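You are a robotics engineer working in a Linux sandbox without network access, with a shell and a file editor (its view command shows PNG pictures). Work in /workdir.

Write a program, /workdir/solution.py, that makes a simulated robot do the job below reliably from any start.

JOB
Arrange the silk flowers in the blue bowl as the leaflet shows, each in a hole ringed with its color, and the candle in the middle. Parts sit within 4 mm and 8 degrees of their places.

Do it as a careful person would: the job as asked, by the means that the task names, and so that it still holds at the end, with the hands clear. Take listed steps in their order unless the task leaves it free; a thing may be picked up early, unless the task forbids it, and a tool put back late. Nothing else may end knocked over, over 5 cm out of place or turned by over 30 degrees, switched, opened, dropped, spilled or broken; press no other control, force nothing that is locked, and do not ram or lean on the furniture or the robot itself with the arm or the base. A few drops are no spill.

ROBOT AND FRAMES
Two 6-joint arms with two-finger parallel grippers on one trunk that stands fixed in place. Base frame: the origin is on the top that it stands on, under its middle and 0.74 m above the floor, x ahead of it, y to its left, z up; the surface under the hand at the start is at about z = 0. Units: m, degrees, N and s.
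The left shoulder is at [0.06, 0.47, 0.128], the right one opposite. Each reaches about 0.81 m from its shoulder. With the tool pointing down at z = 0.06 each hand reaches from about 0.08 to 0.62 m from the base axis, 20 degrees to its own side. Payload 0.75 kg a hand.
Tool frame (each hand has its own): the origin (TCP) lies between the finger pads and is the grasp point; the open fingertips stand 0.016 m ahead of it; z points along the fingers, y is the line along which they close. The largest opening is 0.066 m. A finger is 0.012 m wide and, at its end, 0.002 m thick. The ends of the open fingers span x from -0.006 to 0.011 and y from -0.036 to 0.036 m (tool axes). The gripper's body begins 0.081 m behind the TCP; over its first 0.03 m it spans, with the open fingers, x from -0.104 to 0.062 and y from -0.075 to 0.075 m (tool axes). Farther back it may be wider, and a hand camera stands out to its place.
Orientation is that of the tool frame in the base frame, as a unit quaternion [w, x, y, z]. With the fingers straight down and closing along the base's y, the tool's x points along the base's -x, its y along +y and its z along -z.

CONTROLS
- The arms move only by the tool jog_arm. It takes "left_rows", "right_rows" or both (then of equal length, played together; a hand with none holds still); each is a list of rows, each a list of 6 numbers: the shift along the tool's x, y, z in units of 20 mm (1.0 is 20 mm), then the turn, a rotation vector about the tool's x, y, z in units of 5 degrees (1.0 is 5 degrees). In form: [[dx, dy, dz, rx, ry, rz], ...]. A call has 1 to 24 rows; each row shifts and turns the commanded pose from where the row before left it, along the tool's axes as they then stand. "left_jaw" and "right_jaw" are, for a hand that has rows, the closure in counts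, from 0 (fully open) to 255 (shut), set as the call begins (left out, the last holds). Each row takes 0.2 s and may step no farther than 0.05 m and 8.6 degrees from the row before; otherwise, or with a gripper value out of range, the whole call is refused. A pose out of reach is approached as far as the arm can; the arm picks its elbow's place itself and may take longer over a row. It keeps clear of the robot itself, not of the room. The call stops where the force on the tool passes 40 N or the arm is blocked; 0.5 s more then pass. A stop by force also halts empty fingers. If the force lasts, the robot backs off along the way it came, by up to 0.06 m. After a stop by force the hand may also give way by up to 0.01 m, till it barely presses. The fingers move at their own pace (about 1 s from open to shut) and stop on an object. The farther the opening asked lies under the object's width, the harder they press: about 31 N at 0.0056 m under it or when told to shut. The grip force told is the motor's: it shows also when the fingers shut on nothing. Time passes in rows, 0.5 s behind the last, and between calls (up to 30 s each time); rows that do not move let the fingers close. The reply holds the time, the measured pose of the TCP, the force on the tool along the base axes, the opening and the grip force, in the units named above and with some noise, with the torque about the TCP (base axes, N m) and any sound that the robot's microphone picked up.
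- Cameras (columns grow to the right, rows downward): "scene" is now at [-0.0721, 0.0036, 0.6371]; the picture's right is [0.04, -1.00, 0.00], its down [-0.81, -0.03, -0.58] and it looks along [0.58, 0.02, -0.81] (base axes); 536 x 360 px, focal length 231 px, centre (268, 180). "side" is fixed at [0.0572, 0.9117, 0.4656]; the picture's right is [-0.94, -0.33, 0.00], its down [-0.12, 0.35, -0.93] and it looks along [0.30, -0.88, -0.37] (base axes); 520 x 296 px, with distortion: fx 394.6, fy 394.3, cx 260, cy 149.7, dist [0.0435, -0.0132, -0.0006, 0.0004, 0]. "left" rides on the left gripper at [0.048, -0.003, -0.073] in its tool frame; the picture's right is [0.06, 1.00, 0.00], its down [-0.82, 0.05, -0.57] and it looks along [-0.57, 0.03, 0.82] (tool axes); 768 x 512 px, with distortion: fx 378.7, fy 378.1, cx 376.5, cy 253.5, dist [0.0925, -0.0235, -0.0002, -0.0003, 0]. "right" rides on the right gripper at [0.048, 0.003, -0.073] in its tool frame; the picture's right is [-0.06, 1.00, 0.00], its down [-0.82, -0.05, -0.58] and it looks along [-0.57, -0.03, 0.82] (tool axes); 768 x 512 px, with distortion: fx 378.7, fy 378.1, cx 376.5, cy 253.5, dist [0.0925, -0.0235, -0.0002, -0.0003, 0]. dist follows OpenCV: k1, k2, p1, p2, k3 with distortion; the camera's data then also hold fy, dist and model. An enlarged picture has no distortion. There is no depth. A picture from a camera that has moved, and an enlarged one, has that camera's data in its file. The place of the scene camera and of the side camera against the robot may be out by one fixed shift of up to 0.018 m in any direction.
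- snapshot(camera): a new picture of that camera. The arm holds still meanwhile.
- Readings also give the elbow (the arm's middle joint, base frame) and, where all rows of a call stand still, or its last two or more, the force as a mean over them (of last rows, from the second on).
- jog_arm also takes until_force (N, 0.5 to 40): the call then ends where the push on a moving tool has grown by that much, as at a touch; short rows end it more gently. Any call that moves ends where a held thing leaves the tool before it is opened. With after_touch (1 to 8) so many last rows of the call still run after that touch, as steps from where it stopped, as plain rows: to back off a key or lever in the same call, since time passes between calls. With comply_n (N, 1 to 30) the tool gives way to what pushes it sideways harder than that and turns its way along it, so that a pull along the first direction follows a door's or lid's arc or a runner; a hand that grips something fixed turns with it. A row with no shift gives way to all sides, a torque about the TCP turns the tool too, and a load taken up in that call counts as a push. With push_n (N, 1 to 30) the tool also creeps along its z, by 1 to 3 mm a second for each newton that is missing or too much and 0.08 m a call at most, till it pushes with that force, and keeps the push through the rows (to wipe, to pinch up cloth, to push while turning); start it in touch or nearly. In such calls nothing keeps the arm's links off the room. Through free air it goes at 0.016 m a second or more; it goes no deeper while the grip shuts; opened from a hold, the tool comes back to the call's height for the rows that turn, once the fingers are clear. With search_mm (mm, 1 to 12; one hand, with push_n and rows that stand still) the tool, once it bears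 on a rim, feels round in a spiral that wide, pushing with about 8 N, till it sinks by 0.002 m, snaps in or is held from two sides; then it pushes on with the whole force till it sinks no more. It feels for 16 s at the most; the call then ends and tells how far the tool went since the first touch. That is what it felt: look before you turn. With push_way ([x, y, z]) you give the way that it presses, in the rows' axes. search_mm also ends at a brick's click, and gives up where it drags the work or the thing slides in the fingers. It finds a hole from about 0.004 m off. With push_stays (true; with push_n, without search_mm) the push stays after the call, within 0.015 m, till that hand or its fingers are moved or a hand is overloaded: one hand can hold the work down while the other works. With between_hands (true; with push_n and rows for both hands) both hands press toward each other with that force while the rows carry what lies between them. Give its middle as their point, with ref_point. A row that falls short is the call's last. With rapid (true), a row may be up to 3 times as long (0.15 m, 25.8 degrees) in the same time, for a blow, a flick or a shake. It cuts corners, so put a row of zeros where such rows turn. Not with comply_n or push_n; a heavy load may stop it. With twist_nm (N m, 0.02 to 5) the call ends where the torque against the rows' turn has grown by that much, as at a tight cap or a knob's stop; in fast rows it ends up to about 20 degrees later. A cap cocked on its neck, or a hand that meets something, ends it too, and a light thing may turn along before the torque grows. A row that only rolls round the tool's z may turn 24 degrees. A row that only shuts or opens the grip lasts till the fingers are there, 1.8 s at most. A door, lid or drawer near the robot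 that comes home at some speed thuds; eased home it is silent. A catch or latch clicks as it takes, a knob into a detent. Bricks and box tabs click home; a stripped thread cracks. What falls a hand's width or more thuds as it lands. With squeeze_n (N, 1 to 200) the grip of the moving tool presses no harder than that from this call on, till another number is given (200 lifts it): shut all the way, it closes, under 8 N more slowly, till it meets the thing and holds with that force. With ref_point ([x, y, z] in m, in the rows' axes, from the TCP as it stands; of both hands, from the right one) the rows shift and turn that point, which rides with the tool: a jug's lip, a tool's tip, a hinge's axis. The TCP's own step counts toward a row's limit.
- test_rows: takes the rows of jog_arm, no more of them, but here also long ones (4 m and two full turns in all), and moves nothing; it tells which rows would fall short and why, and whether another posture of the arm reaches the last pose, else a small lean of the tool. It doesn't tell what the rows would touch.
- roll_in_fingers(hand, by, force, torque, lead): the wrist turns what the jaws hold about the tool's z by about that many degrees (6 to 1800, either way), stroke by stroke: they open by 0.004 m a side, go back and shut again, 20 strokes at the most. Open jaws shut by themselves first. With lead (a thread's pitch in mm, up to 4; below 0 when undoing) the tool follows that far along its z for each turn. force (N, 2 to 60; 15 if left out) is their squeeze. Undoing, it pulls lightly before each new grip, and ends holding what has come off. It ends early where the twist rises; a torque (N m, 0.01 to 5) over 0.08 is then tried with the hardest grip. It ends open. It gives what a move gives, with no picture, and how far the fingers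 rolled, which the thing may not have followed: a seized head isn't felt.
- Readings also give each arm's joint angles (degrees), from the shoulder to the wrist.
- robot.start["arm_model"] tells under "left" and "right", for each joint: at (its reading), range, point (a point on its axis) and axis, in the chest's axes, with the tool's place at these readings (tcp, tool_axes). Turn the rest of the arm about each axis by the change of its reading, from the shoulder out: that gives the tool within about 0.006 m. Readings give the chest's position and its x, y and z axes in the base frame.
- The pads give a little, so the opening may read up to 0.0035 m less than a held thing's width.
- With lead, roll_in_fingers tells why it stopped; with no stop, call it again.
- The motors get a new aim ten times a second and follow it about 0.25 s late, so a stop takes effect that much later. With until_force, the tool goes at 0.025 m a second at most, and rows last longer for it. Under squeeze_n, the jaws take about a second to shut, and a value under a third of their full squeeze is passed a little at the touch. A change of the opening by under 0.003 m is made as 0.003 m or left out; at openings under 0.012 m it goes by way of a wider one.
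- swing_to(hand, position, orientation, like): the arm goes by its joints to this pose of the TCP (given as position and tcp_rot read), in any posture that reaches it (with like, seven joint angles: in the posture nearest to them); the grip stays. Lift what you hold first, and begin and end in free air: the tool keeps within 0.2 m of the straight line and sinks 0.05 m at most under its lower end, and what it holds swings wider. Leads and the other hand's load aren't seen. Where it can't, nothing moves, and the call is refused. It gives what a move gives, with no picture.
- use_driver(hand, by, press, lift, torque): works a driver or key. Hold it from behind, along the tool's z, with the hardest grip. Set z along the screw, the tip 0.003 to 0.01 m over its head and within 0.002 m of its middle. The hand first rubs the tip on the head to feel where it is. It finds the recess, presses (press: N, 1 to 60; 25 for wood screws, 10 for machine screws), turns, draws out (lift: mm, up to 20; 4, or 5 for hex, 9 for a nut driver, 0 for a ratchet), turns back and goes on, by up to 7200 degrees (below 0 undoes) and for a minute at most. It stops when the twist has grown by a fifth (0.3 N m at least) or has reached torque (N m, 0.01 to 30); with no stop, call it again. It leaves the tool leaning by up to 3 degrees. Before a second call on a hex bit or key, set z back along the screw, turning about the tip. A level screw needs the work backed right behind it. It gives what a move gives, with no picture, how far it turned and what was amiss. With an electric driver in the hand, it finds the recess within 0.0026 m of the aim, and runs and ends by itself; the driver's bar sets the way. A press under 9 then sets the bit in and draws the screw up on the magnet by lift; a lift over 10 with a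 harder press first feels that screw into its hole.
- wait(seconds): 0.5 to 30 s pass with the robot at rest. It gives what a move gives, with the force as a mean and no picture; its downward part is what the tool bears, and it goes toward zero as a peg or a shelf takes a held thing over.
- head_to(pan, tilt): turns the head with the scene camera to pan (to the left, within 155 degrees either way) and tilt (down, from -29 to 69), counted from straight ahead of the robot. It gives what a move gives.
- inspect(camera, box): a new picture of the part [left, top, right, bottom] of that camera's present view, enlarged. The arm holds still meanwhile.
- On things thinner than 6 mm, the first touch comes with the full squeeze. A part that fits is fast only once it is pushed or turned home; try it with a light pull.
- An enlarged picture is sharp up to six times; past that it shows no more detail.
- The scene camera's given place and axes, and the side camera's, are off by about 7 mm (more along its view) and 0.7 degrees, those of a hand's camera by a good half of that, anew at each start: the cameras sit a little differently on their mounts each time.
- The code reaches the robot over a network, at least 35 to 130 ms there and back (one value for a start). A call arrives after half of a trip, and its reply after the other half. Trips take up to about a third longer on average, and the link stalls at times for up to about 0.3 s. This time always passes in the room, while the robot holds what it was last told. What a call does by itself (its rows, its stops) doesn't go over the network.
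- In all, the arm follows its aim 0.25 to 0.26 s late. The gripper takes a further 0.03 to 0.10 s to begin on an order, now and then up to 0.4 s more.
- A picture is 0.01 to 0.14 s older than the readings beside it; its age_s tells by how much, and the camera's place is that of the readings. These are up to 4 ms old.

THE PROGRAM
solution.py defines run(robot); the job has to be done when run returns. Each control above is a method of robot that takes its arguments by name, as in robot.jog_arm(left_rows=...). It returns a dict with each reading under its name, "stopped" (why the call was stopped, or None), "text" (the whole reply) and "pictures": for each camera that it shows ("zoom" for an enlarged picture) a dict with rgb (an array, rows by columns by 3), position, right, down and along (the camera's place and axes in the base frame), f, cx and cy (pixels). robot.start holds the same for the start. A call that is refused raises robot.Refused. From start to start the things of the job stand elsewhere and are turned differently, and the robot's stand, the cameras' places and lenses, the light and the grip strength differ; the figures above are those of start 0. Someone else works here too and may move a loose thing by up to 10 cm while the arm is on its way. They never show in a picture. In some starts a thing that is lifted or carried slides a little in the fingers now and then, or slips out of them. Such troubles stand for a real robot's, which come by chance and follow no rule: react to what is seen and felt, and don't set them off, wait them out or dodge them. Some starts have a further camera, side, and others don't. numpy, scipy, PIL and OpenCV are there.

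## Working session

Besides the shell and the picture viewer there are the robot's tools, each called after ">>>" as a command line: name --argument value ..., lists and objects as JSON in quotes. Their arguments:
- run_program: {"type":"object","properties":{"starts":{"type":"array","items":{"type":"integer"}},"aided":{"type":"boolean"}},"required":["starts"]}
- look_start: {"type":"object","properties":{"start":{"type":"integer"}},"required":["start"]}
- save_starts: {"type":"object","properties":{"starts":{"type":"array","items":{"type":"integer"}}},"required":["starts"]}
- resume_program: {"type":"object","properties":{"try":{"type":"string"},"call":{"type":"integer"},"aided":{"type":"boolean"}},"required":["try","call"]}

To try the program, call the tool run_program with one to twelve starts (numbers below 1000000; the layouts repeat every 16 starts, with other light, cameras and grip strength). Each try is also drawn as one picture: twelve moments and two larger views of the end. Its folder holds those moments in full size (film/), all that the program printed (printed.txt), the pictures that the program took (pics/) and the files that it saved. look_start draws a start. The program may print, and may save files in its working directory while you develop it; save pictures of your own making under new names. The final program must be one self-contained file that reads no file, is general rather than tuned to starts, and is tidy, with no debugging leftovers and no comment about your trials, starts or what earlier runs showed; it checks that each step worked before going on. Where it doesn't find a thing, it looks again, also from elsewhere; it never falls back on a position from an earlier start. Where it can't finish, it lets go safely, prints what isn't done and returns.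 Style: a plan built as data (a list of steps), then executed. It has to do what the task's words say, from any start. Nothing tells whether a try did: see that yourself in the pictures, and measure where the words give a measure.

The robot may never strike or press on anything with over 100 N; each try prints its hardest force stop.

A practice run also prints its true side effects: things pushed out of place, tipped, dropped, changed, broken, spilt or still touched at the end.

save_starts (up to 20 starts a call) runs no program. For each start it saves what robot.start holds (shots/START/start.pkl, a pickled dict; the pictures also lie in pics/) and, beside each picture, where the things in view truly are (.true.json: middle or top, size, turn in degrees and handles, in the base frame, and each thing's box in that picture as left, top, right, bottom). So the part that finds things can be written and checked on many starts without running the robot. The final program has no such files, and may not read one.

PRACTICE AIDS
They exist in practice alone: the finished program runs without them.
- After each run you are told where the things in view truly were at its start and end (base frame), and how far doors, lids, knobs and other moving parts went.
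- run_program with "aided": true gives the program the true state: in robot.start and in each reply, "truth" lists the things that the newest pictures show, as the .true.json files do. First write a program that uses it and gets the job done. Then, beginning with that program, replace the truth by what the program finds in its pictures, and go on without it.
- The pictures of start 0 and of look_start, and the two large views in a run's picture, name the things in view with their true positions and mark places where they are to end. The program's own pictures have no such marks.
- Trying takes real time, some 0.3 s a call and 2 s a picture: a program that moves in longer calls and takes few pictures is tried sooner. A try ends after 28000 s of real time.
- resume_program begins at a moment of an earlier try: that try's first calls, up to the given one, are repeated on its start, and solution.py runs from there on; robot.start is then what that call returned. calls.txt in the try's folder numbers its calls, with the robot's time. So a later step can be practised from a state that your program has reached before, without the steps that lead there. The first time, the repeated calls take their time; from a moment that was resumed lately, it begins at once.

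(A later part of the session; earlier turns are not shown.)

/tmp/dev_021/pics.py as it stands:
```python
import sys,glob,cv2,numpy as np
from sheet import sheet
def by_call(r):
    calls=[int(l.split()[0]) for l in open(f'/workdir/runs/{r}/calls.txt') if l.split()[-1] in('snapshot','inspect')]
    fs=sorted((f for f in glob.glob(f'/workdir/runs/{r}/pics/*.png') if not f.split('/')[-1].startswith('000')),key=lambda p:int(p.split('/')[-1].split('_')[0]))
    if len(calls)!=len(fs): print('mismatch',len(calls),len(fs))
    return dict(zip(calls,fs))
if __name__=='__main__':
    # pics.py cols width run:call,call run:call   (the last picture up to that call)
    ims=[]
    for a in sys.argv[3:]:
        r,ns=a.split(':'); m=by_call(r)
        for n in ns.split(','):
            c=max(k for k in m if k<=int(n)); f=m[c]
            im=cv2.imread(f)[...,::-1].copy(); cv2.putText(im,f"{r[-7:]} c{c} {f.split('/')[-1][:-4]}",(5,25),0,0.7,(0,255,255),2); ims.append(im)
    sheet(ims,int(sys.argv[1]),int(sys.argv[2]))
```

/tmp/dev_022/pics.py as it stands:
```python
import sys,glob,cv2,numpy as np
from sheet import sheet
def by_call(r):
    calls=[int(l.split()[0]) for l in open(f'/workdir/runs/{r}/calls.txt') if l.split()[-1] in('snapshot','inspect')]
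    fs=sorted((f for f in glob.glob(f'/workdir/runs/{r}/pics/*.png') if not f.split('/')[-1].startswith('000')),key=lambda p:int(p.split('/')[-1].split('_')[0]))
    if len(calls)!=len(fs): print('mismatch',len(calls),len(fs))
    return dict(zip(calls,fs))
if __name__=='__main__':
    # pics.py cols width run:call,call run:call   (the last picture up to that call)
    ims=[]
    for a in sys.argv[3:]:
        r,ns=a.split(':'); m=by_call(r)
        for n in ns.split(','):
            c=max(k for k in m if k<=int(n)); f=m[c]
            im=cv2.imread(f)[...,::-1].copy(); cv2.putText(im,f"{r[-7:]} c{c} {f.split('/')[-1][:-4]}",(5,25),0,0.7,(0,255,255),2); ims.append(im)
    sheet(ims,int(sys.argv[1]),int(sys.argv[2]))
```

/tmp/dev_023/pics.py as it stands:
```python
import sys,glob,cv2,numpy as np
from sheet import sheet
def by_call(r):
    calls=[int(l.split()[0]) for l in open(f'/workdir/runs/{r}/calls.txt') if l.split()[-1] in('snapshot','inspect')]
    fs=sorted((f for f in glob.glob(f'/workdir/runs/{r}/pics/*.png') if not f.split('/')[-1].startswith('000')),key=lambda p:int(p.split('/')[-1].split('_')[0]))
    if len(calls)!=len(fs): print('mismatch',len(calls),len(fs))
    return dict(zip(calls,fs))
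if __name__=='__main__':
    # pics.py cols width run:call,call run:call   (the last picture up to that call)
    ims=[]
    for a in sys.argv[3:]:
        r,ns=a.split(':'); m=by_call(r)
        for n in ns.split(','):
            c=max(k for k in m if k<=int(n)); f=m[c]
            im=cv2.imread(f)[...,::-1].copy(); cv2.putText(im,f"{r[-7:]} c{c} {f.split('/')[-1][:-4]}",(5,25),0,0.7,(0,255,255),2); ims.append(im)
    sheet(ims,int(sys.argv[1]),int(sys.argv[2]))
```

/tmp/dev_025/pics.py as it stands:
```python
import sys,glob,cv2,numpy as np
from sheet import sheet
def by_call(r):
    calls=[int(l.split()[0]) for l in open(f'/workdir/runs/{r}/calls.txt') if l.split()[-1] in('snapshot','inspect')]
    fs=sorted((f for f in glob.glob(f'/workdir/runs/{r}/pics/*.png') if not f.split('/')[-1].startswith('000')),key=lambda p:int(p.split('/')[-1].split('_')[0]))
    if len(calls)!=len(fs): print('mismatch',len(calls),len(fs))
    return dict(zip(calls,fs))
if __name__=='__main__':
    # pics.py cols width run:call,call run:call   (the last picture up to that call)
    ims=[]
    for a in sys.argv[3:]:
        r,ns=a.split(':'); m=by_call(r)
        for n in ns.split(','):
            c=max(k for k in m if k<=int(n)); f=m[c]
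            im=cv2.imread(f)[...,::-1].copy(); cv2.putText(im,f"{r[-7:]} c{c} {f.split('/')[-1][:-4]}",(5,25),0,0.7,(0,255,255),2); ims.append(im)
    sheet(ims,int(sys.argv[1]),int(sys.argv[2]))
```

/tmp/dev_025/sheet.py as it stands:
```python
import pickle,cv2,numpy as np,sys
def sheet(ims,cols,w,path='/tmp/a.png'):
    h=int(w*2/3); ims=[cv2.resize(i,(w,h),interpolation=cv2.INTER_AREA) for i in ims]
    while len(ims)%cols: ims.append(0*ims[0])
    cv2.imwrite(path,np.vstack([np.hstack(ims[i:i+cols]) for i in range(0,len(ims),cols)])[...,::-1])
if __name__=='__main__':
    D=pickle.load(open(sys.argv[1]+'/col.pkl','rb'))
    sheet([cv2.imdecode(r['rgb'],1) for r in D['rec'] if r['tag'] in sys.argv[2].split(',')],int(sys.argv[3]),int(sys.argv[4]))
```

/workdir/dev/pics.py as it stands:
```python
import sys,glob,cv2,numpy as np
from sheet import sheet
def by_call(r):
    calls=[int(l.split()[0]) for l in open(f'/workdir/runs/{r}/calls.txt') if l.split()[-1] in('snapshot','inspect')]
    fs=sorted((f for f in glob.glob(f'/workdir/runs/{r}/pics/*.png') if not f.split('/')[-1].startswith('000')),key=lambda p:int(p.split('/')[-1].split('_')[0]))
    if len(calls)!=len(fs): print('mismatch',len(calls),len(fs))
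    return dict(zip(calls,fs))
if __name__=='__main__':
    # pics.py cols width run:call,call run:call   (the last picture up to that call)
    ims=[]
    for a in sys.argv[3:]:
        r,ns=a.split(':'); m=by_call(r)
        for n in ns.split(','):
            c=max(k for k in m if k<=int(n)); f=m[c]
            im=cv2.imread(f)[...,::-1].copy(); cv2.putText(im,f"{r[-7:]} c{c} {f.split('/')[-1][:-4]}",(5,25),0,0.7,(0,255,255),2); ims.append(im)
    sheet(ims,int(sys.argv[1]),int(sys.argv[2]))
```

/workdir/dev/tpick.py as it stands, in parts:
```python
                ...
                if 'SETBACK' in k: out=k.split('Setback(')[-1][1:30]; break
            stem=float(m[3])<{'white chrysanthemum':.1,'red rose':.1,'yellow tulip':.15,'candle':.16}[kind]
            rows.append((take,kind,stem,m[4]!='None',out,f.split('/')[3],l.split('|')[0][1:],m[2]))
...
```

```bash
cd /workdir/dev; grep -v "path\|approach\|advance\|shows\|review\|survey\|leaflet" ../runs/037_start144/dev.txt | awk -F'[[|]' '$2>=255 && $2<=760' | cut -c1-170 | sed 's/red rose/R/g'| head -120
```

```text
[263|298|488s]   pushed 28.0 True [-2.2  5.5  5.6] 0.0352
[265|300|492s]    seated white chrysanthemum 0 frog [0.4238 0.1488 0.0743]
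[266|301|492s] STEP set R 1 0
[266|301|492s]   plan R take [ 2.2  3.8 -inf] put [4. 4. 4.] both [[5.7, 5.9, -inf], [7.8, 7.8, 7.8], [-inf, -inf, -inf]]
[271|306|505s]    close rose mid [0.131 0.104 0.014] axis [ 0.91 -0.37  0.16] fit [1.   1.   0.97] score 58
[271|306|505s]   plan R take [4.3] put [4.5 4.  4. ] both [[8.8, 8.3, 8.3]]
[271|306|505s]   errand left lean 60 at 0.103 hole 60 [0.17   0.0883 0.0206]
[280|315|520s]   at grasp [0.7 0.7 0.4] [0.8 1.2 0.3]
[281|316|522s]   grip 0.0338 0.032
[286|323|533s]   in hand turned 3.1 grip [-0.6 -0.2 -2.3] fit [0.9914 0.9604 0.325 ] axis [-0.8567 -0.0521 -0.5132]
[286|323|533s]    held rose mid [0.318 0.253 0.169] axis [0.3  0.59 0.75] fit [0.99 0.96 0.32] score 34
[287|325|533s]   track 6 [ 0.1332 -1.0613 -0.0244] -0.002
[301|339|555s]   pushed 27.6 True [-4.1  4.4  6.6] 0.0332
[303|341|559s]    seated R 60 frog [0.424  0.1478 0.0743]
[304|342|559s] STEP set R 2 0
[304|342|559s]   plan R take [ 2.2 -inf] put [4. 4.] both [[5.9, -inf], [-inf, -inf]]
[312|350|579s]    holder [ 0.427 -0.123] moved [ 1.2 -1.8] 1.1
[312|350|579s]    close rose mid [ 0.513 -0.243  0.019] axis [-0.49  0.83  0.27] fit [1.   1.   0.99] score 54
[312|350|579s]   plan R take [2.6] put [4.5 4. ] both [[6.8, -inf]]
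[312|350|579s]   errand right lean 75 at 0.103 hole 180 [ 0.4923 -0.2072  0.0241]
[323|361|603s]   at grasp [ 1.3  2.6 -8.3] [-3.8 -3.3 -0.7]
[324|362|605s]   grip 0.034 0.032
[329|369|617s]   in hand turned 2.4 grip [-0.5 -0.1  4.3] fit [0.998 1.    1.   ] axis [-0.956   0.0213 -0.2925]
[329|369|617s]    held rose mid [0.327 0.033 0.167] axis [ 0.51 -0.09  0.86] fit [1. 1. 1.] score 40
[330|371|617s]   track 4 [ 0.0176 -0.107  -0.017 ] -0.0
[344|385|639s] STOPPED stopped in row 3 (right hand): the held thing left the tool; the commanded pose is now the measured one
[344|385|639s]   NOT IN
[351|394|657s]   in hand turned 53.8 grip [ 0.4  0.9 -6.9] fit [-0.5147  0.6956  0.    ] axis [-0.3287  0.1278 -0.9357]
[351|394|657s]    held rose mid [ 0.483 -0.051  0.218] axis [ 0.09 -0.93  0.35] fit [-0.51  0.7   0.  ] score -5
[351|394|657s] SETBACK Setback('the R is not to be seen in the hand') 
[351|394|657s] STEP set R 2 1
[358|402|671s]   track 2 [ 2.5803  1.8352 -0.0084] -0.099
[389|440|724s]   plan R take [-inf  1.8] put [4. 4.] both [[-inf, -inf], [-inf, -inf]]
[394|445|743s] SETBACK Setback('the R is not where it was seen') 
[394|445|743s] STEP set R 2 2
[399|451|752s]   track 2 [ 2.6023  1.8381 -0.0101] -0.099
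[448|507|842s]    under rose mid [ 0.263 -0.058  0.016] axis [-0.13 -0.97  0.22] fit [0.91 0.87 0.96] score 96
[448|507|842s]    under rose mid [0.469 0.114 0.125] axis [-0.02 -0.9   0.44] fit [0.44 0.25 0.91] score 77
[448|507|842s]    under tulip mid [ 0.43  -0.291  0.011] axis [1.   0.05 0.08] fit [0.87 0.68 0.87] score 114
[448|507|842s]    under tulip mid [ 0.525 -0.095  0.013] axis [-0.05  0.99  0.09] fit [0.81 0.71 0.91] score 110
[448|507|842s]    under tulip mid [ 0.242 -0.244  0.011] axis [-0.41  0.91  0.09] fit [0.72 0.48 0.81] score 97
[448|507|842s]    under candl mid [0.431 0.522 0.103] axis [ 0.01 -0.    1.  ] fit [0.64 0.   0.96] score 23
[448|507|842s]   plan R take [1.9 2.5] put [2.8 4. ] both [[4.0, 4.9], [4.9, 6.1]]
[454|513|859s] SETBACK Setback('the R is not where it was seen') 
[454|513|859s] STEP set R 2 3
[459|519|867s]   track 2 [ 2.5985  1.8431 -0.0093] -0.099
[490|557|920s]   plan R take [-inf] put [4. 4.] both [[-inf, -inf]]
[494|561|933s]    holder [ 0.317 -0.126] moved [1.5 0.4] 0.4
[494|561|933s]    close rose mid [ 0.262 -0.056  0.013] axis [-0.12 -0.98  0.16] fit [0.98 1.   1.  ] score 53
[494|561|933s]   plan R take [1.5] put [4. 4.] both [[5.1, -inf]]
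[494|561|933s]   errand right lean -60 at 0.103 hole 180 [ 0.257  -0.0977  0.0205]
[504|571|951s]   at grasp [-1.3 -3.7 -0.8] [-1.2 -2.3  4.6]
[505|572|953s]   grip 0.036 0.032
[511|580|968s]   in hand turned 7.4 grip [-3.   1.4  4.3] fit [0.9799 0.7199 1.    ] axis [ 0.8695 -0.1266 -0.4774]
[511|580|968s]    held rose mid [ 0.468 -0.064  0.208] axis [0.67 0.04 0.74] fit [0.98 0.72 1.  ] score 37
[512|582|968s]   track 2 [ 2.579   1.8378 -0.0089] -0.1
[521|591|982s]   pushed 2.5 True [-2.  -4.5  6.2] 0.0356
[521|591|982s]   NOT IN
[528|600|1004s]   in hand turned 12.8 grip [-3.2  0.5  3. ] fit [0.9982 0.9969 1.    ] axis [ 0.9558 -0.1091 -0.2729]
[528|600|1004s]    held rose mid [0.274 0.042 0.171] axis [0.74 0.04 0.67] fit [1. 1. 1.] score 36
[529|602|1004s]   track 2 [ 2.7107  1.4191 -0.0078] -0.114
[529|602|1004s] SETBACK Setback("the R can't go into a hole as it is held") 
[529|602|1004s] STEP set R 2 4
[550|624|1047s]   track 2 [ 2.7005  1.41   -0.0089] -0.115
[600|681|1149s]    under rose mid [0.118 0.123 0.015] axis [ 0.64 -0.76  0.14] fit [0.83 0.8  0.98] score 120
[600|681|1149s]    under rose mid [0.459 0.095 0.109] axis [ 0.21 -0.49  0.85] fit [0.45 0.   1.  ] score 43
[600|681|1149s]    under tulip mid [ 0.242 -0.244  0.013] axis [-0.4   0.91  0.11] fit [0.81 0.47 0.78] score 113
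[600|681|1149s]    under tulip mid [ 0.429 -0.291  0.014] axis [1.   0.04 0.08] fit [0.81 0.6  0.82] score 108
[600|681|1149s]    under tulip mid [ 0.521 -0.095  0.017] axis [-0.11  0.98  0.14] fit [0.53 0.29 0.97] score 45
[600|681|1149s]    under candl mid [0.431 0.521 0.104] axis [0.02 0.   1.  ] fit [0.74 0.   0.98] score 29
[600|681|1149s]   plan R take [4.7 5.1] put [2.9 4. ] both [[7.5, 8.2], [6.8, 7.7]]
[605|686|1165s]    close rose mid [0.458 0.097 0.109] axis [ 0.27 -0.37  0.89] fit [0.57 0.   0.97] score 22
[605|686|1165s]   plan R take [4.5] put [3.2 4.5] both [[6.5, 8.0]]
[605|686|1165s]   errand left lean 45 at 0.103 hole 300 [0.4694 0.0805 0.1467]
[615|696|1185s]   at grasp [-0.9 -0.3 -1.4] [0.9 0.1 2.6]
[616|697|1187s]   grip 0.0358 0.032
[621|704|1197s]   in hand turned 7.0 grip [-0.5  0.4  7. ] fit [0.9538 0.9951 1.    ] axis [-0.616  -0.0086 -0.7877]
[621|704|1197s]    held rose mid [0.488 0.358 0.168] axis [0.34 0.4  0.85] fit [0.95 1.   1.  ] score 41
[622|706|1197s]   track 2 [ 2.6608  1.4637 -0.0073] -0.115
[631|715|1210s]   pushed 2.5 True [5.9 0.7 6.2] 0.0356
[631|715|1210s]   NOT IN
[637|723|1225s]   in hand turned 1.4 grip [-1.   0.2  6.7] fit [0.9954 0.9995 1.    ] axis [-0.622   0.0151 -0.7829]
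[637|723|1225s]    held rose mid [0.446 0.343 0.203] axis [0.51 0.32 0.8 ] fit [1. 1. 1.] score 41
[638|725|1225s]   track 2 [ 2.6171  1.4054 -0.0065] -0.115
[647|734|1240s]   pushed 1.7 True [6.  1.1 6.4] 0.0352
[647|734|1240s]   NOT IN
[652|741|1250s]   in hand turned 3.3 grip [1.4 0.1 6. ] fit [0.9999 0.9619 0.9996] axis [-0.6024  0.0672 -0.7954]
[652|741|1250s]    held rose mid [0.265 0.183 0.222] axis [0.58 0.02 0.82] fit [1.   0.96 1.  ] score 43
[653|743|1250s]   track 1 [ 8.9547  0.7632 -0.0152] -0.006
[653|743|1250s]   LOST FROG
[657|748|1257s]   track 2 [ 2.6325  1.3698 -0.0078] -0.114
[661|754|1266s]   in hand turned 1.5 grip [ 1.7 -0.2  3.3] fit [0.9976 0.9978 0.9997] axis [-0.5851  0.0548 -0.8091]
[661|754|1266s]    held rose mid [0.451 0.352 0.176] axis [0.53 0.47 0.7 ] fit [1. 1. 1.] score 44
[662|756|1266s]   track 1 [ 8.9644  0.7773 -0.0152] -0.006
[670|764|1279s]   pushed 1.4 True [5.1 1.5 5.6] 0.0352
[670|764|1279s]   NOT IN
[675|771|1290s]   in hand turned 2.2 grip [ 0.3 -0.6  6.1] fit [0.9907 1.     1.    ] axis [-0.6095  0.0762 -0.7891]
[675|771|1290s]    held rose mid [0.314 0.225 0.161] axis [0.35 0.17 0.92] fit [0.99 1.   1.  ] score 38
[676|773|1290s]   track 1 [ 8.9528  0.7542 -0.0152] -0.006
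[685|782|1306s]   pushed 1.9 True [3.9 1.4 7.5] 0.0352
[685|782|1306s]   NOT IN
[690|789|1316s]   in hand turned 2.1 grip [ 2.4 -0.4  4.1] fit [0.9999 1.     1.    ] axis [-0.5795  0.0806 -0.811 ]
[690|789|1316s]    held rose mid [0.359 0.046 0.225] axis [0.48 0.23 0.85] fit [1. 1. 1.] score 42
[691|791|1316s]   track 1 [ 8.9365  0.6821 -0.0152] -0.006
[699|799|1330s]   pushed 1.5 True [4.9 2.  6.9] 0.035
[699|799|1330s]   NOT IN
[700|800|1332s] SETBACK Setback('the R does not go into its hole') 
[700|800|1332s] STEP set R 2 5
[720|821|1371s]   track 2 [ 2.6072  1.2497 -0.0091] -0.114
[750|858|1418s]   plan R take [4.5 4.5] put [4. 4.] both [[8.1, 8.5], [8.0, 7.9]]
[755|863|1436s]    close rose mid [0.117 0.123 0.014] axis [ 0.6  -0.78  0.16] fit [1. 1. 1.] score 59
[755|863|1436s]    close rose mid [0.222 0.256 0.014] axis [ 0.13 -0.98  0.16] fit [0.97 0.96 1.  ] score 45
[755|863|1436s]    close rose mid [0.214 0.231 0.03 ] axis [-0.13 -0.91  0.4 ] fit [0.5  0.19 0.49] score 25
[755|863|1436s]   plan R take [5.6] put [4.  4.5] both [[9.3, 10.1]]
[755|863|1436s]   errand left lean 45 at 0.103 hole 300 [0.1429 0.0894 0.0208]
```

View /workdir/runs/037_start144/film.png

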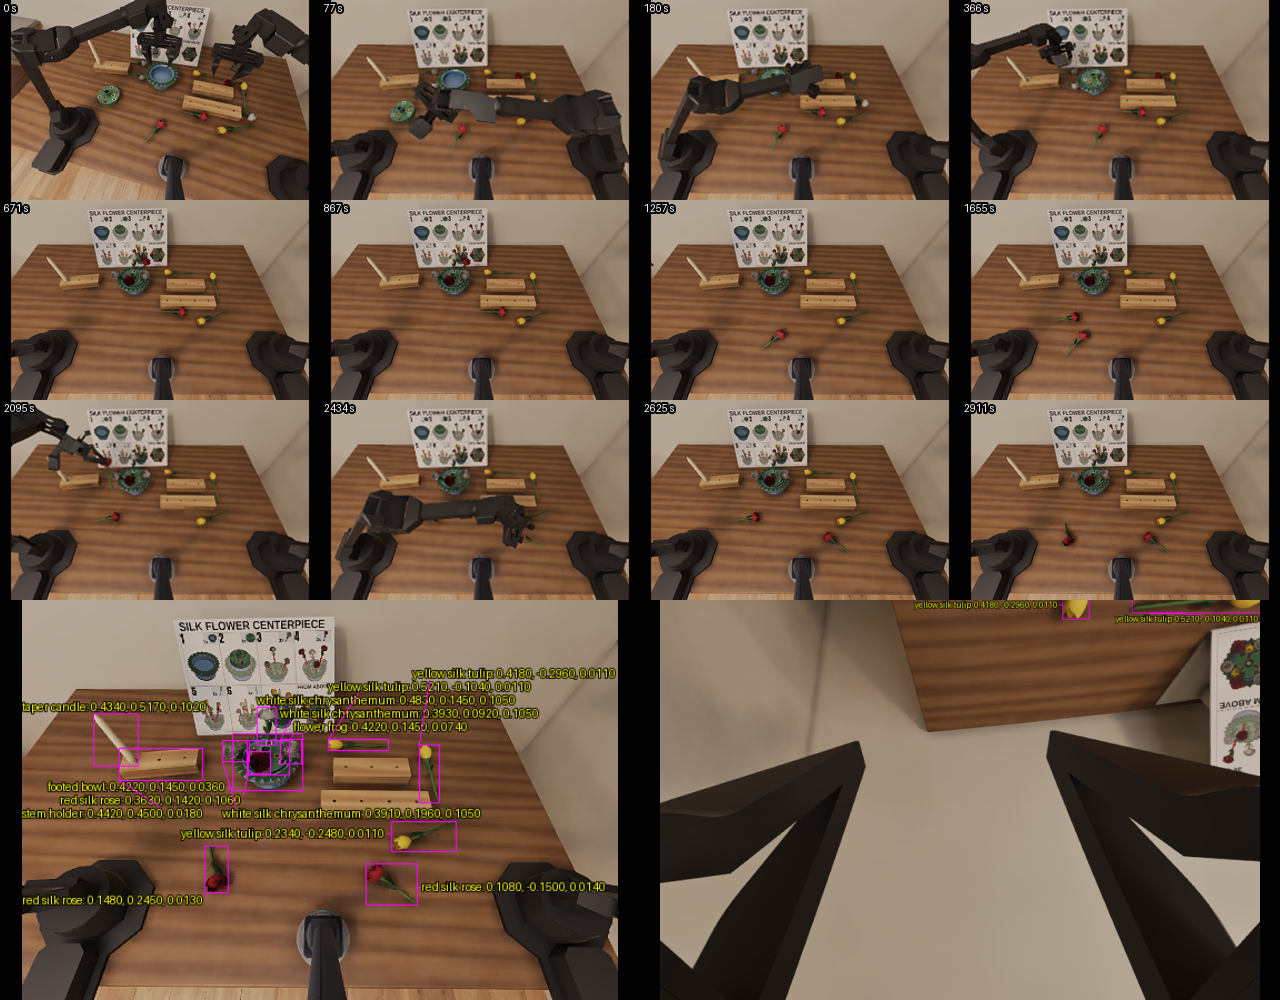

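```bash
cd /workdir/dev; awk -F'[[|]' '$2>=330 && $2<=364' ../runs/037_start144/dev.txt | grep -v "shows" | cut -c1-190; grep "frog plan\|calibrated" ../runs/037_start144/dev.txt | cut -c1-100; python pics.py 4 480 037_start144:330,351,358,399
```

```text
[330|371|617s]   track 4 [ 0.0176 -0.107  -0.017 ] -0.0
[330|371|617s]    path right 0.035 2
[332|373|624s]    approach [  1.   -2.8 -14.6] [-0.14  0.71  0.83  0.34 -0.27 -0.35] lag [ 0.08 -1.06 -1.03 -0.27  0.23  0.42] way [ 1.2  3.4 -1.6  3.2  1.7 -3.4] -0.6
[333|374|625s]    approach [-0.4  0.6 -2.9] [-0.07  0.26 -0.13 -0.78 -0.07  0.72] lag [ 0.13 -1.24 -0.94  0.28  0.28 -0.09] way [ 1.2  3.4 -1.6  3.2  1.7 -3.4] -1.0999999999999999
[334|375|626s]    approach [ 0.1 -0.6  1.8] [-0.05 -0.31  0.06 -0.21 -0.31  0.54] lag [ 0.15 -1.09 -0.97  0.38  0.43 -0.36] way [ 1.2  3.4 -1.6  3.2  1.7 -3.4] 0.30000000000000004
[335|376|627s]    advance -4 [ 0.2  0.2 -0.2] [-1.7 -2.7  1. ] [-0.1  0.1 -0.1 -0.4  0.1  0.4] -0.5
[336|377|628s]    advance 0 [-0.3  0.3 -0.8] [-2.2 -1.7  0.4] [-0.1 -0.   0.  -0.1  0.1  0. ] -1.1
[337|378|630s]    advance 4 [-0.7  0.7 -0.8] [-1.5 -2.9  1.3] [-0.1 -0.  -0.  -0.   0.1  0. ] -0.2
[338|379|631s]    advance 8 [ 0.4 -0.1 -1.6] [-1.5 -2.3  1.3] [ 0.  -0.1  0.1  0.3  0.1 -0.3] -0.2
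[339|380|632s]    advance 12 [-0.3 -0.6  0.3] [-1.5 -2.4  1.5] [ 0.  -0.   0.2  0.2  0.1 -0.2] 0.0
[340|381|634s]    advance 17 [ 0.3 -0.1  0.2] [-1.7 -2.7  0.4] [ 0.1  0.   0.   0.2 -0.  -0.3] -1.1
[341|382|635s]    advance 22 [ 0.4  0.7 -0. ] [-2.3 -2.8  0.7] [-0.1  0.1 -0.2 -0.3 -0.1  0.1] 0.3
[342|383|636s]    advance 26 [ 0.9  0.2 -0.4] [-1.6 -3.4  0.9] [ 0.1 -0.  -0.2  0.1 -0.2 -0.1] 0.5
[343|384|637s]    advance 29 [ 0.8  0.5 -3.2] [-2.1 -3.9  2.2] [-0.1 -0.1 -0.1 -0.1  0.3  0. ] 1.8
[344|385|639s] STOPPED stopped in row 3 (right hand): the held thing left the tool; the commanded pose is now the measured one
[344|385|639s]   NOT IN
[345|386|641s]    path right 0.035 3
[348|390|650s]    path right 0.035 2
[351|394|657s]   in hand turned 53.8 grip [ 0.4  0.9 -6.9] fit [-0.5147  0.6956  0.    ] axis [-0.3287  0.1278 -0.9357]
[351|394|657s]    held rose mid [ 0.483 -0.051  0.218] axis [ 0.09 -0.93  0.35] fit [-0.51  0.7   0.  ] score -5
[351|394|657s] SETBACK Setback('the red rose is not to be seen in the hand') 
[351|394|657s] STEP set red rose 2 1
[353|396|662s]    path right 0.035 1
[358|402|671s]   track 2 [ 2.5803  1.8352 -0.0084] -0.099
[358|402|671s]   leaflet [0.5809 0.1801] 0.9342947739821214 holders [array([ 0.3172, -0.1274]), array([ 0.4253, -0.125 ]), array([0.4386, 0.4537])]
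[359|404|671s]    path left 0.035 1
[361|406|675s]    path left 0.035 1
[363|408|679s]   review white chrysanthemum 0 [True, True, True] True
[363|408|679s]   review white chrysanthemum 120 [True, True, True] True
[363|408|679s]   review red rose 60 [True, None, True] True
[363|408|679s]   review white chrysanthemum 240 [True, True, True] True
[363|408|679s]   review red rose 180 [False, False, True] False
[363|408|679s]    path left 0.035 1
[47|55|93s]   calibrated [('s', 8, np.float64(0.06)), ('l', 8, np.float64(0.15)), ('l', 8, np.float6
[57|73|94s]   frog plan [11.1  9.7  9.4 10.2 10.4 10.3 10.9 11.2] 18.736332119355417 left [ 0. -0. -
[117|135|228s]   calibrated [('s', 8, np.float64(0.04)), ('l', 8, np.float64(0.17)), ('l', 8, np.flo
```

View /tmp/a.png

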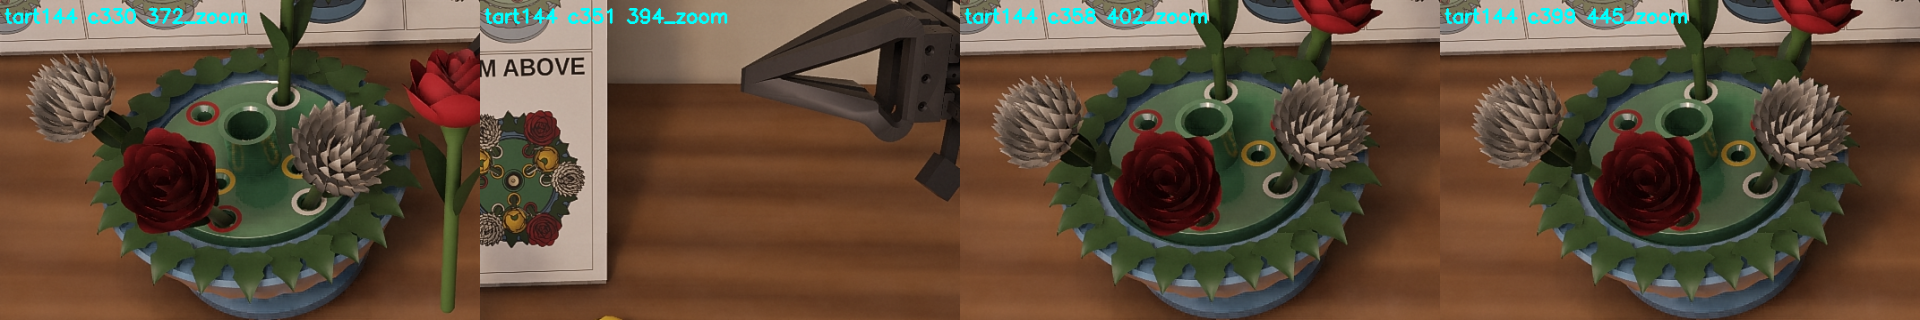

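```bash
cd /workdir/dev; wc -l s*.py; cat s4_cell.py
```

```text
   632 s1_base.py
   261 s2_sight.py
   350 s3_find.py
   338 s4_cell.py
   242 s5_plan.py
   355 s6_job.py
    58 s9_dev.py
     8 sheet.py
  2244 total


# ---------------------------------------------------------------- moving about and looking

HEAD_AIMS = ((0, 58), (14, 54), (-14, 54))    # pan and tilt: the usual aim of the head, then two others
ABOVE_FINGERS = np.radians(17)                # a hand camera looks at things this far above its picture's middle
LOOSE_SPREAD = np.array([0.02, 0.02, 0.02, 0.2, 0.2, 0.5])    # how well a frog is known that may be tilted
TILTS = [np.eye(3)] + [rot_z(turn) @ rot_y(tilt) @ rot_z(-turn) for tilt, turn in zip(*grid((0.17, 0.35), np.arange(8) * np.pi / 4))]


class Cell:
    """The robot at its table. One arm works at a time while the other is parked."""

    def __init__(self, robot):
        self.robot, self.table = robot, Table()
        self.arms = [Arm(robot, "left"), Arm(robot, "right")]
        self.cameras = {arm: Camera(robot, arm.name, arm) for arm in self.arms}
        self.head = Camera(robot, "scene")
        self.overview = None
        self.stands = []

    def other(self, arm):
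        return self.arms[arm is self.arms[0]]

    def nearest_arm(self):
        return min(self.arms, key=lambda arm: norm(arm.shoulder - self.table.frog[:3, 3]))

    def surroundings(self, arm):
        return ROBOT_SOLIDS + KEEP_OUT + self.other(arm).solids(PARKED, FULL_OPENING)

    def obstacles(self, arm):
        return self.table.solids() + self.surroundings(arm)

    def robot_blockers(self, camera):
        return ROBOT_SOLIDS + [solid for arm in self.arms for solid in (
            finger_solids(arm.tool, arm.opening) if arm is camera.arm else arm.solids(arm.q, arm.opening))]

    def follow_path(self, arm, goal):
        if arm.astray:
            arm.take_bearings()
        for margin in (0.035, 0.02, 0.01):
            path = find_path(arm, arm.q, goal, arm.hand(), self.obstacles(arm), margin)
            if path:
                log('   path', arm.name, margin, len(path))  #DEV
                return arm.move(path, FAST if margin > 0.03 else BRISK, rests=1)
        raise Setback(f"the {arm.name} arm has no free way")

    def park(self, *arms):
        for arm in arms:
            if effort(arm.q, PARKED) > 0.15:
                self.follow_path(arm, PARKED)
                arm.lag = np.zeros(6)

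    def travel(self, arm, goal):
        self.park(self.other(arm))
        self.follow_path(arm, goal)

    def viewpoints(self, arm, aims, points, distances, rises, count=4000):
        """Postures in which the arm's camera faces one of the aims; the camera's places; which points it sees."""
        camera = self.cameras[arm]
        back = direction(RNG.uniform(0, 2 * np.pi, count), np.radians(RNG.uniform(*rises, count)))
        eyes = RNG.choice(aims, count) + back * RNG.uniform(*distances, (count, 1))
        frames = frame_along(eyes, -back, (1, 0, 0)) @ pose(rot_z(RNG.uniform(0, 2 * np.pi, count)) @ rot_x(-ABOVE_FINGERS))
        q = arm.backward(frames @ inverse(camera.mount))
        keep = np.flatnonzero(joint_room(q) > 4)[:300]
        keep = keep[arm.clearance(q[keep], arm.hand(), self.obstacles(arm)) > 0.045]
        q, eyes, local = q[keep], eyes[keep, None], apply(inverse(frames[keep]), points)
        seen = np.all(np.abs(local[..., :2]) < local[..., 2:] * camera.half_field, -1)
        seen &= ranges(np.zeros(3), unit(local), finger_solids(inverse(camera.mount), arm.opening)) == FAR
        seen &= ranges(eyes, unit(points - eyes), self.table.built_solids() + ROBOT_SOLIDS) > norm(local) - 0.012
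        return q, eyes, seen

    def hand_view(self, arm, q=None):
        if q is not None:
            self.travel(arm, q)
        camera = self.cameras[arm]
        return camera.snapshot(self.robot_blockers(camera) + self.table.built_solids())

    def head_view(self, points, blockers=None):
        self.overview.frame = self.head.locate(self.overview.given)
        blockers = self.table.built_solids() if blockers is None else blockers
        return self.head.enlarge(self.overview, np.asarray(points), self.robot_blockers(self.head) + blockers)

    def two_views(self, arm, points, distances, rises):
        """Two views of the points from well apart, by the arm's camera."""
        middle = np.mean(points, 0)
        for further in (0.0, 0.1, 0.2):
            q, eyes, seen = self.viewpoints(arm, [middle], points, np.add(distances, (0, further)), rises)
            if len(q) > 15:
                break
        if len(q) < 2:
            raise Setback(f"the {arm.name} arm has no place to look from")
        apart = angle_between(eyes - middle, eyes[:, 0] - middle)
        worth = 4 * seen.mean(-1) - 4 * norm(eyes[:, 0] - middle)
        worth = worth[:, None] + worth + 2 * ramp(apart, 0, 45) - 0.3 * (effort(q, arm.q)[:, None] + effort(q[:, None], q))
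        return [self.hand_view(arm, q[n]) for n in np.unravel_index(worth.argmax(), worth.shape)]

    # ------------------------------------------------------------ the bowl, the leaflet, the holders and the frog

    def look_over(self):
        """Finds the bowl and the frog, then the leaflet and the holders."""
        self.park(*self.arms)
        table = self.table
        for pan, tilt in HEAD_AIMS:
            self.robot.head_to(pan=pan, tilt=tilt)
            self.overview = self.head.snapshot(self.robot_blockers(self.head))
            if self.find_bowl_and_frog():
                break
        else:
            raise Setback("the bowl and the frog are not both to be seen")
        taken = ROBOT_SOLIDS + table.bowl_solids() + frog_solids(table.frog)
        leaflet, fit = LEAFLET_OUTLINE.search(self.overview, np.arange(-40, 41, 4), taken)
        table.leaflet = leaflet if fit > 0.5 else table.leaflet
        table.holders = find_holders(self.overview, taken + table.leaflet_solids(), table.holders)
        log('  leaflet', leaflet[:2, 3], fit, 'holders', [h.middle[:2] for h in table.holders])  #DEV

    def find_empty_bowl(self):
        bowl, fit = BOWL_OUTLINE.search(self.overview, [0], ROBOT_SOLIDS)
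        log('  bowl', bowl[:2, 3], fit)  #DEV
        if fit > 0.5:
            self.table.bowl = bowl[:2, 3]
        return fit > 0.5

    def find_bowl_and_frog(self):
        table = self.table
        empty = not table.filled and self.find_empty_bowl()
        if self.stands and table.frog is not None and self.track_frog():
            return True
        frog = self.find_frog(FROG_OUTLINE, FROG_HEIGHT, [upright(table.bowl, 0, 0.1, 0.05)]) if empty else None
        if frog is None and self.stands:
            frog = self.find_frog(COLLAR_OUTLINE, SEATED_HEIGHT, [])
            if frog is not None and replace(table, frog=frog, bowl=frog[:2, 3]).frog_seated:
                table.bowl = frog[:2, 3]
        if frog is not None:
            table.frog = frog
        return frog is not None

    def frog_view(self, guess, reach):
        return self.head_view(corners(guess[:3, 3], (0.05 + reach, 0.05 + reach, 0.01)))

    def find_frog(self, outline, height, taken):
        """The frog's frame, if its rings show near that height over one of the places where the outline fits best."""
        table = self.table
        turned = np.eye(3) if table.frog is None else levelled(table.frog, 0)[:3, :3]
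        may_be_tilted = self.stands and not table.filled
        tilts, spread = (TILTS, LOOSE_SPREAD) if may_be_tilted else (TILTS[:1], FLAT_SPREAD)
        best, most = None, max(2, 4 - len(table.filled))
        for _ in range(3):
            place = outline.search(self.overview, [0], ROBOT_SOLIDS + taken)[0][:3, 3] + UP * height
            view = self.frog_view(pose(position=place), 0.03)
            for tilt in tilts:
                frog = pose(tilt @ turned, place)
                for reach, turn in ((0.03, 60), (0.004, 4)):
                    sighting = sight_rings(view, frog, reach, turn)
                    frog, agreeing = fit_frog([sighting], frog, spread)
                if not self.stands:    # the camera itself may still be some centimetres out
                    agreeing = fit_frog([sighting], frog, LOOSE_SPREAD)[1]
                log('  frog', place, frog[:3, 3], frog[:3, 2], agreeing)  #DEV
                if agreeing > most:
                    best, most = frog, agreeing
                if most >= max(3, 7 - len(table.filled)):
                    return best
            taken = taken + [upright(place, 0, 0.1, 0.01)]
        return best

    def track_frog(self):
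        """Follows a small shift of the frog, and of the bowl if it sits in it. Tells whether it is still about there."""
        table = self.table
        view = self.frog_view(table.frog, 0.03)
        frog, agreeing = fit_frog([sight_rings(view, table.frog, 0.01, 6)], table.frog)
        log('  track', agreeing, (frog - table.frog)[:3, 3] * 1000, (frog - table.frog)[1, 0].round(3))  #DEV
        if agreeing < (3 if table.filled else 5):
            shown = [head_shows(view, stick) for stick in table.placed()]
            return shown.count(True) >= max(3, 3 * shown.count(False))
        if norm(apply(frog, RING_PLACES) - apply(table.frog, RING_PLACES)).max() > 0.0008:
            table.bowl = frog[:2, 3] if table.frog_seated else table.bowl
            table.frog = frog
        return True

    def calibrate_on_frog(self, looks):
        """Looks at the frog from postures that differ much, and calibrates arms and cameras on all such looks."""
        self.park(*self.arms)
        table = self.table
        stand = Stand(SEATED_HEIGHT if table.frog_seated else FROG_HEIGHT, table.frog, [])

        def add(sighting):
            if len(sighting.rings) >= 4:
                stand.sightings.append(sighting)
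                calibrate([*self.cameras.values(), self.head], self.stands + [stand])
                table.frog = stand.frog
                table.bowl = stand.frog[:2, 3] if stand.height == SEATED_HEIGHT else table.bowl

        add(sight_rings(self.frog_view(table.frog, 0.02), table.frog, 0.02, 10))
        for arm in self.arms:
            q, eyes, seen = self.viewpoints(arm, [table.frog[:3, 3]], apply(table.frog, RING_PLACES * 1.2), (0.17, 0.42), (40, 88), 8000)
            q, chosen = q[seen.mean(-1) >= 0.85 * seen.mean(-1).max(initial=0.5)], [arm.q]
            while len(chosen) <= min(looks, len(q)):
                chosen.append(q[np.min([norm(q - c) for c in chosen[1:]] or [-effort(q, arm.q)], 0).argmax()])
            chosen = chosen[1:]
            while chosen:
                nearest = chosen.pop(int(np.argmin(effort(np.array(chosen), arm.q))))
                add(sight_rings(self.hand_view(arm, nearest), table.frog, 0.04, 10))
        self.park(*self.arms)
        log('  calibrated', [(s.view.camera.name[0], len(s.rings), round(s.miss(stand.frog) * 1000, 2)) for s in stand.sightings], table.frog[:3, 3], np.degrees([a.offset for a in self.arms]).round(1).tolist())  #DEV
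        if len(stand.sightings) <= looks or not self.track_frog() or norm((table.frog - stand.frog)[:3, 3]) > 0.002:
            raise Setback("the frog did not stay in sight at one place")
        self.stands.append(stand)

    # ------------------------------------------------------------ the flowers and the candle

    def sweep(self, points, looks, distances, rises):
        """So many views by each hand's camera, chosen to show all the points."""
        views, times = [], np.zeros(len(points))
        for arm in self.arms:
            own = (points[:, 1] - points[:, 1].mean()) * arm.sign < 0
            for _ in range(looks):
                q, eyes, seen = self.viewpoints(arm, points[own], points, distances, rises)
                if len(q):
                    worth = np.sum(seen * 0.25 ** times * (0.3 + own) * np.minimum(0.42 / norm(points - eyes), 1) ** 3, -1)
                    best = np.argmax(worth / (1 + 0.1 * effort(q, arm.q)))
                    views.append(self.hand_view(arm, q[best]))
                    times += seen[best] * (norm(points - eyes[best]) < 0.6)
        return views

    def survey(self, looks, rises=(60, 90)):
        """Finds all loose parts anew, with the head's camera and so many looks of each hand."""
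        self.park(*self.arms)
        table = self.table
        xs, ys = (np.linspace(low, high, count) for low, high, count in zip(TABLE_LOW, TABLE_HIGH, (3, 4)))
        views = [self.head_view(np.stack(grid(xs[i:i + 2], ys[j:j + 2], (0, 0.06)), -1)) for i in range(2) for j in range(3)]
        points = np.stack(grid(np.arange(0.05, 0.72, 0.045), np.arange(-0.6, 0.64, 0.045), [0.02]), -1)
        views += self.sweep(points[gaps(points, table.fixed_solids() + ROBOT_SOLIDS) > 0.01], looks, (0.32, 0.45), rises)
        dump(self, 'survey', views)  #DEV
        table.holders = [refine_holder(views, holder) for holder in table.holders]
        table.loose = [stick for kind in KINDS for stick in find_sticks(views, kind, table, len(table.empty(kind)), table.loose)]
        log_sticks(self, 'survey', table.loose)  #DEV

    def look_under_bowl(self):
        """Adds the loose parts that the bowl hides from above."""
        table, loose = self.table, []
        foot = np.r_[table.bowl, 0.02] + direction(np.arange(24) * np.pi / 12) * np.tile([[0.075], [0.1]], (12, 1))
        views = self.sweep(foot, 4, (0.22, 0.34), (25, 70))
        dump(self, 'under', views)  #DEV
        for kind in KINDS:
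            count, known = len(table.empty(kind)), [stick for stick in table.loose if stick.kind is kind]
            found = find_sticks(views, kind, table, count, [], table.bowl - 0.15, table.bowl + 0.15)
            loose += distinct(known + [stick for stick in found if norm(stick.head[:2] - table.bowl) < 0.15])[:count]
        table.loose = loose
        log_sticks(self, 'under', table.loose)  #DEV

    def review_holes(self):
        """Brings the list of filled holes up to date."""
        table = self.table
        heads = np.array([seated(hole, table.frog).head for hole in HOLES])
        views = [self.head_view(corners(heads.mean(0), 0.09))] + self.two_views(self.nearest_arm(), heads, (0.26, 0.36), (25, 55))
        dump(self, 'review', views)  #DEV
        for hole in table.tried:
            verdicts = [head_shows(view, seated(hole, table.frog)) for view in views]
            log('  review', hole.kind.name, hole.bearing, verdicts, hole in table.filled)  #DEV
            if hole not in table.filled and verdicts.count(True) >= 2 and False not in verdicts:
                table.filled.append(hole)
            elif hole in table.filled and verdicts.count(False) >= 2:
                table.filled.remove(hole)

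    def look_closely(self, arm, stick):
        """The part as the arm's camera finds it from near by, where it was last seen or beside that."""
        kind, table = stick.kind, self.table
        views = self.two_views(arm, stick.at(np.linspace(0, kind.length, 8)) + 0.012 * UP, (0.18, 0.26), (40, 90))
        dump(self, 'close', views, stick)  #DEV
        before = table.holders  #DEV
        table.holders = [refine_holder(views, h) if gaps(stick.head, [h]) < 0.06 else h for h in table.holders]
        log_holders(before, table.holders)  #DEV
        found = find_sticks(views, kind, table, 3, [stick], stick.head[:2] - 0.13, stick.head[:2] + 0.13)
        log_sticks(self, 'close', found)  #DEV
        table.loose.remove(stick)
        if not found:
            raise Setback(f"the {kind.name} is not where it was seen")
        stick = grounded(min(found, key=lambda s: norm(s.head - stick.head)))
        table.loose = [s for s in table.loose if s.kind is not kind or norm(s.head - stick.head) > 0.025] + [stick]
        return stick

    def missing(self, stick, *looks):
        """Whether some of these looks show that the part is not at its place, and none that it is."""
        verdicts = []
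        for look in looks:
            verdicts += [head_shows(view, stick) for view in look()]
            if any(verdicts):
                return False
        return False in verdicts

    def quick_looks(self, arm, stick):
        """Looks at the part for which nothing has to move."""
        return lambda: [self.hand_view(arm)], lambda: [self.head_view(corners(stick.head, 0.05))]

    def showing_postures(self, arm, held, then):
        """Two postures in which the head's camera sees the held part's stem against the bare table, from two sides."""
        count, eye, frog = 6000, self.overview.eye, self.table.frog[:3, 3]
        tips = frog + direction(RNG.uniform(0, 2 * np.pi, count)) * RNG.uniform(0.06, 0.26, (count, 1))
        tips[:, 2] = RNG.uniform(0.09, 0.2, count)
        axes = direction(RNG.uniform(0, 2 * np.pi, count), np.radians(RNG.uniform(40, 90, count)))
        tools = frame_along(tips, axes, (1, 0, 0)) @ pose(rot_z(RNG.uniform(0, 2 * np.pi, count))) @ inverse(held.frame())
        stems = apply(tools, held.at(np.linspace(-0.005, held.kind.bare, 5)))
        behind = eye + (stems - eye) * (eye[2] - np.array([0.01, 0.04, 0.07]))[:, None, None, None] / (eye - stems)[..., 2:]
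        clutter = np.mean(gaps(behind, self.table.solids()).min(0) < 0.02, -1) + np.any(behind[0, ..., :2] > TABLE_HIGH, (1, 2))
        q = arm.backward(tools)
        keep = np.flatnonzero(joint_room(q) > 4)
        keep = keep[np.argsort(clutter[keep])[:400]]
        middles, radii = arm.balls(q[keep], hand_balls(arm.opening))
        in_the_way = (segment_distance(middles[:, None], eye, stems[keep][:, :4, None]) < radii + 0.008).any((1, 2))
        clutter[keep] += 0.5 * (segment_distance(middles, eye, frog) < radii + 0.03).any(-1)
        keep = keep[~in_the_way & (arm.clearance(q[keep], arm.hand(), self.obstacles(arm)) > 0.04)]
        if len(keep) < 2:
            raise Setback(f"the {held.kind.name} can't be shown to the camera")
        q, sight = q[keep], unit(tips[keep] - eye)
        across = (np.cross(axes[keep], sight)[:, None] @ tools[keep, :3, :3])[:, 0]
        worth = -4 * clutter[keep] - 3 * norm(tips[keep] - frog)
        worth = (worth[:, None] + worth + 4 * norm(np.cross(across[:, None], across))
                 - 0.3 * (effort(q, arm.q)[:, None] + effort(q[:, None], q) + 2 * effort(q, then)))
        return [q[n] for n in np.unravel_index(worth.argmax(), worth.shape)]

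    def measure_held(self, arm, hold, held, then):
        """The held part in the tool's frame, as the head's camera finds it."""
        kind = held.kind
        for _ in range(3):
            views = []
            for q in self.showing_postures(arm, held, then):
                self.travel(arm, q)
                view = self.head_view(corners(apply(arm.tool, [held.at(kind.length / 2)])[0], 0.4 * kind.length))
                views.append(view.seen_from(arm.tool))
            found = fit_held(views, held, hold.at, hold.point)
            dump(self, 'held', views, held)  #DEV
            log('  in hand', 'turned', angle_between(found.axis, held.axis).round(1), 'grip', ((found.at(hold.at) - hold.point) * 1000).round(1), 'fit', found.fit, 'axis', found.axis)  #DEV
            log_sticks(self, 'held', [found.moved(arm.tool)])  #DEV
            if arm.opening < EMPTY:
                break
            if found.fit[1] > 0.2 and all(stick_evidence([view], kind, found.tip, found.axis)[0, 0] > 3 for view in views):
                return found
        raise Setback(f"the {kind.name} is not to be seen in the hand")
```

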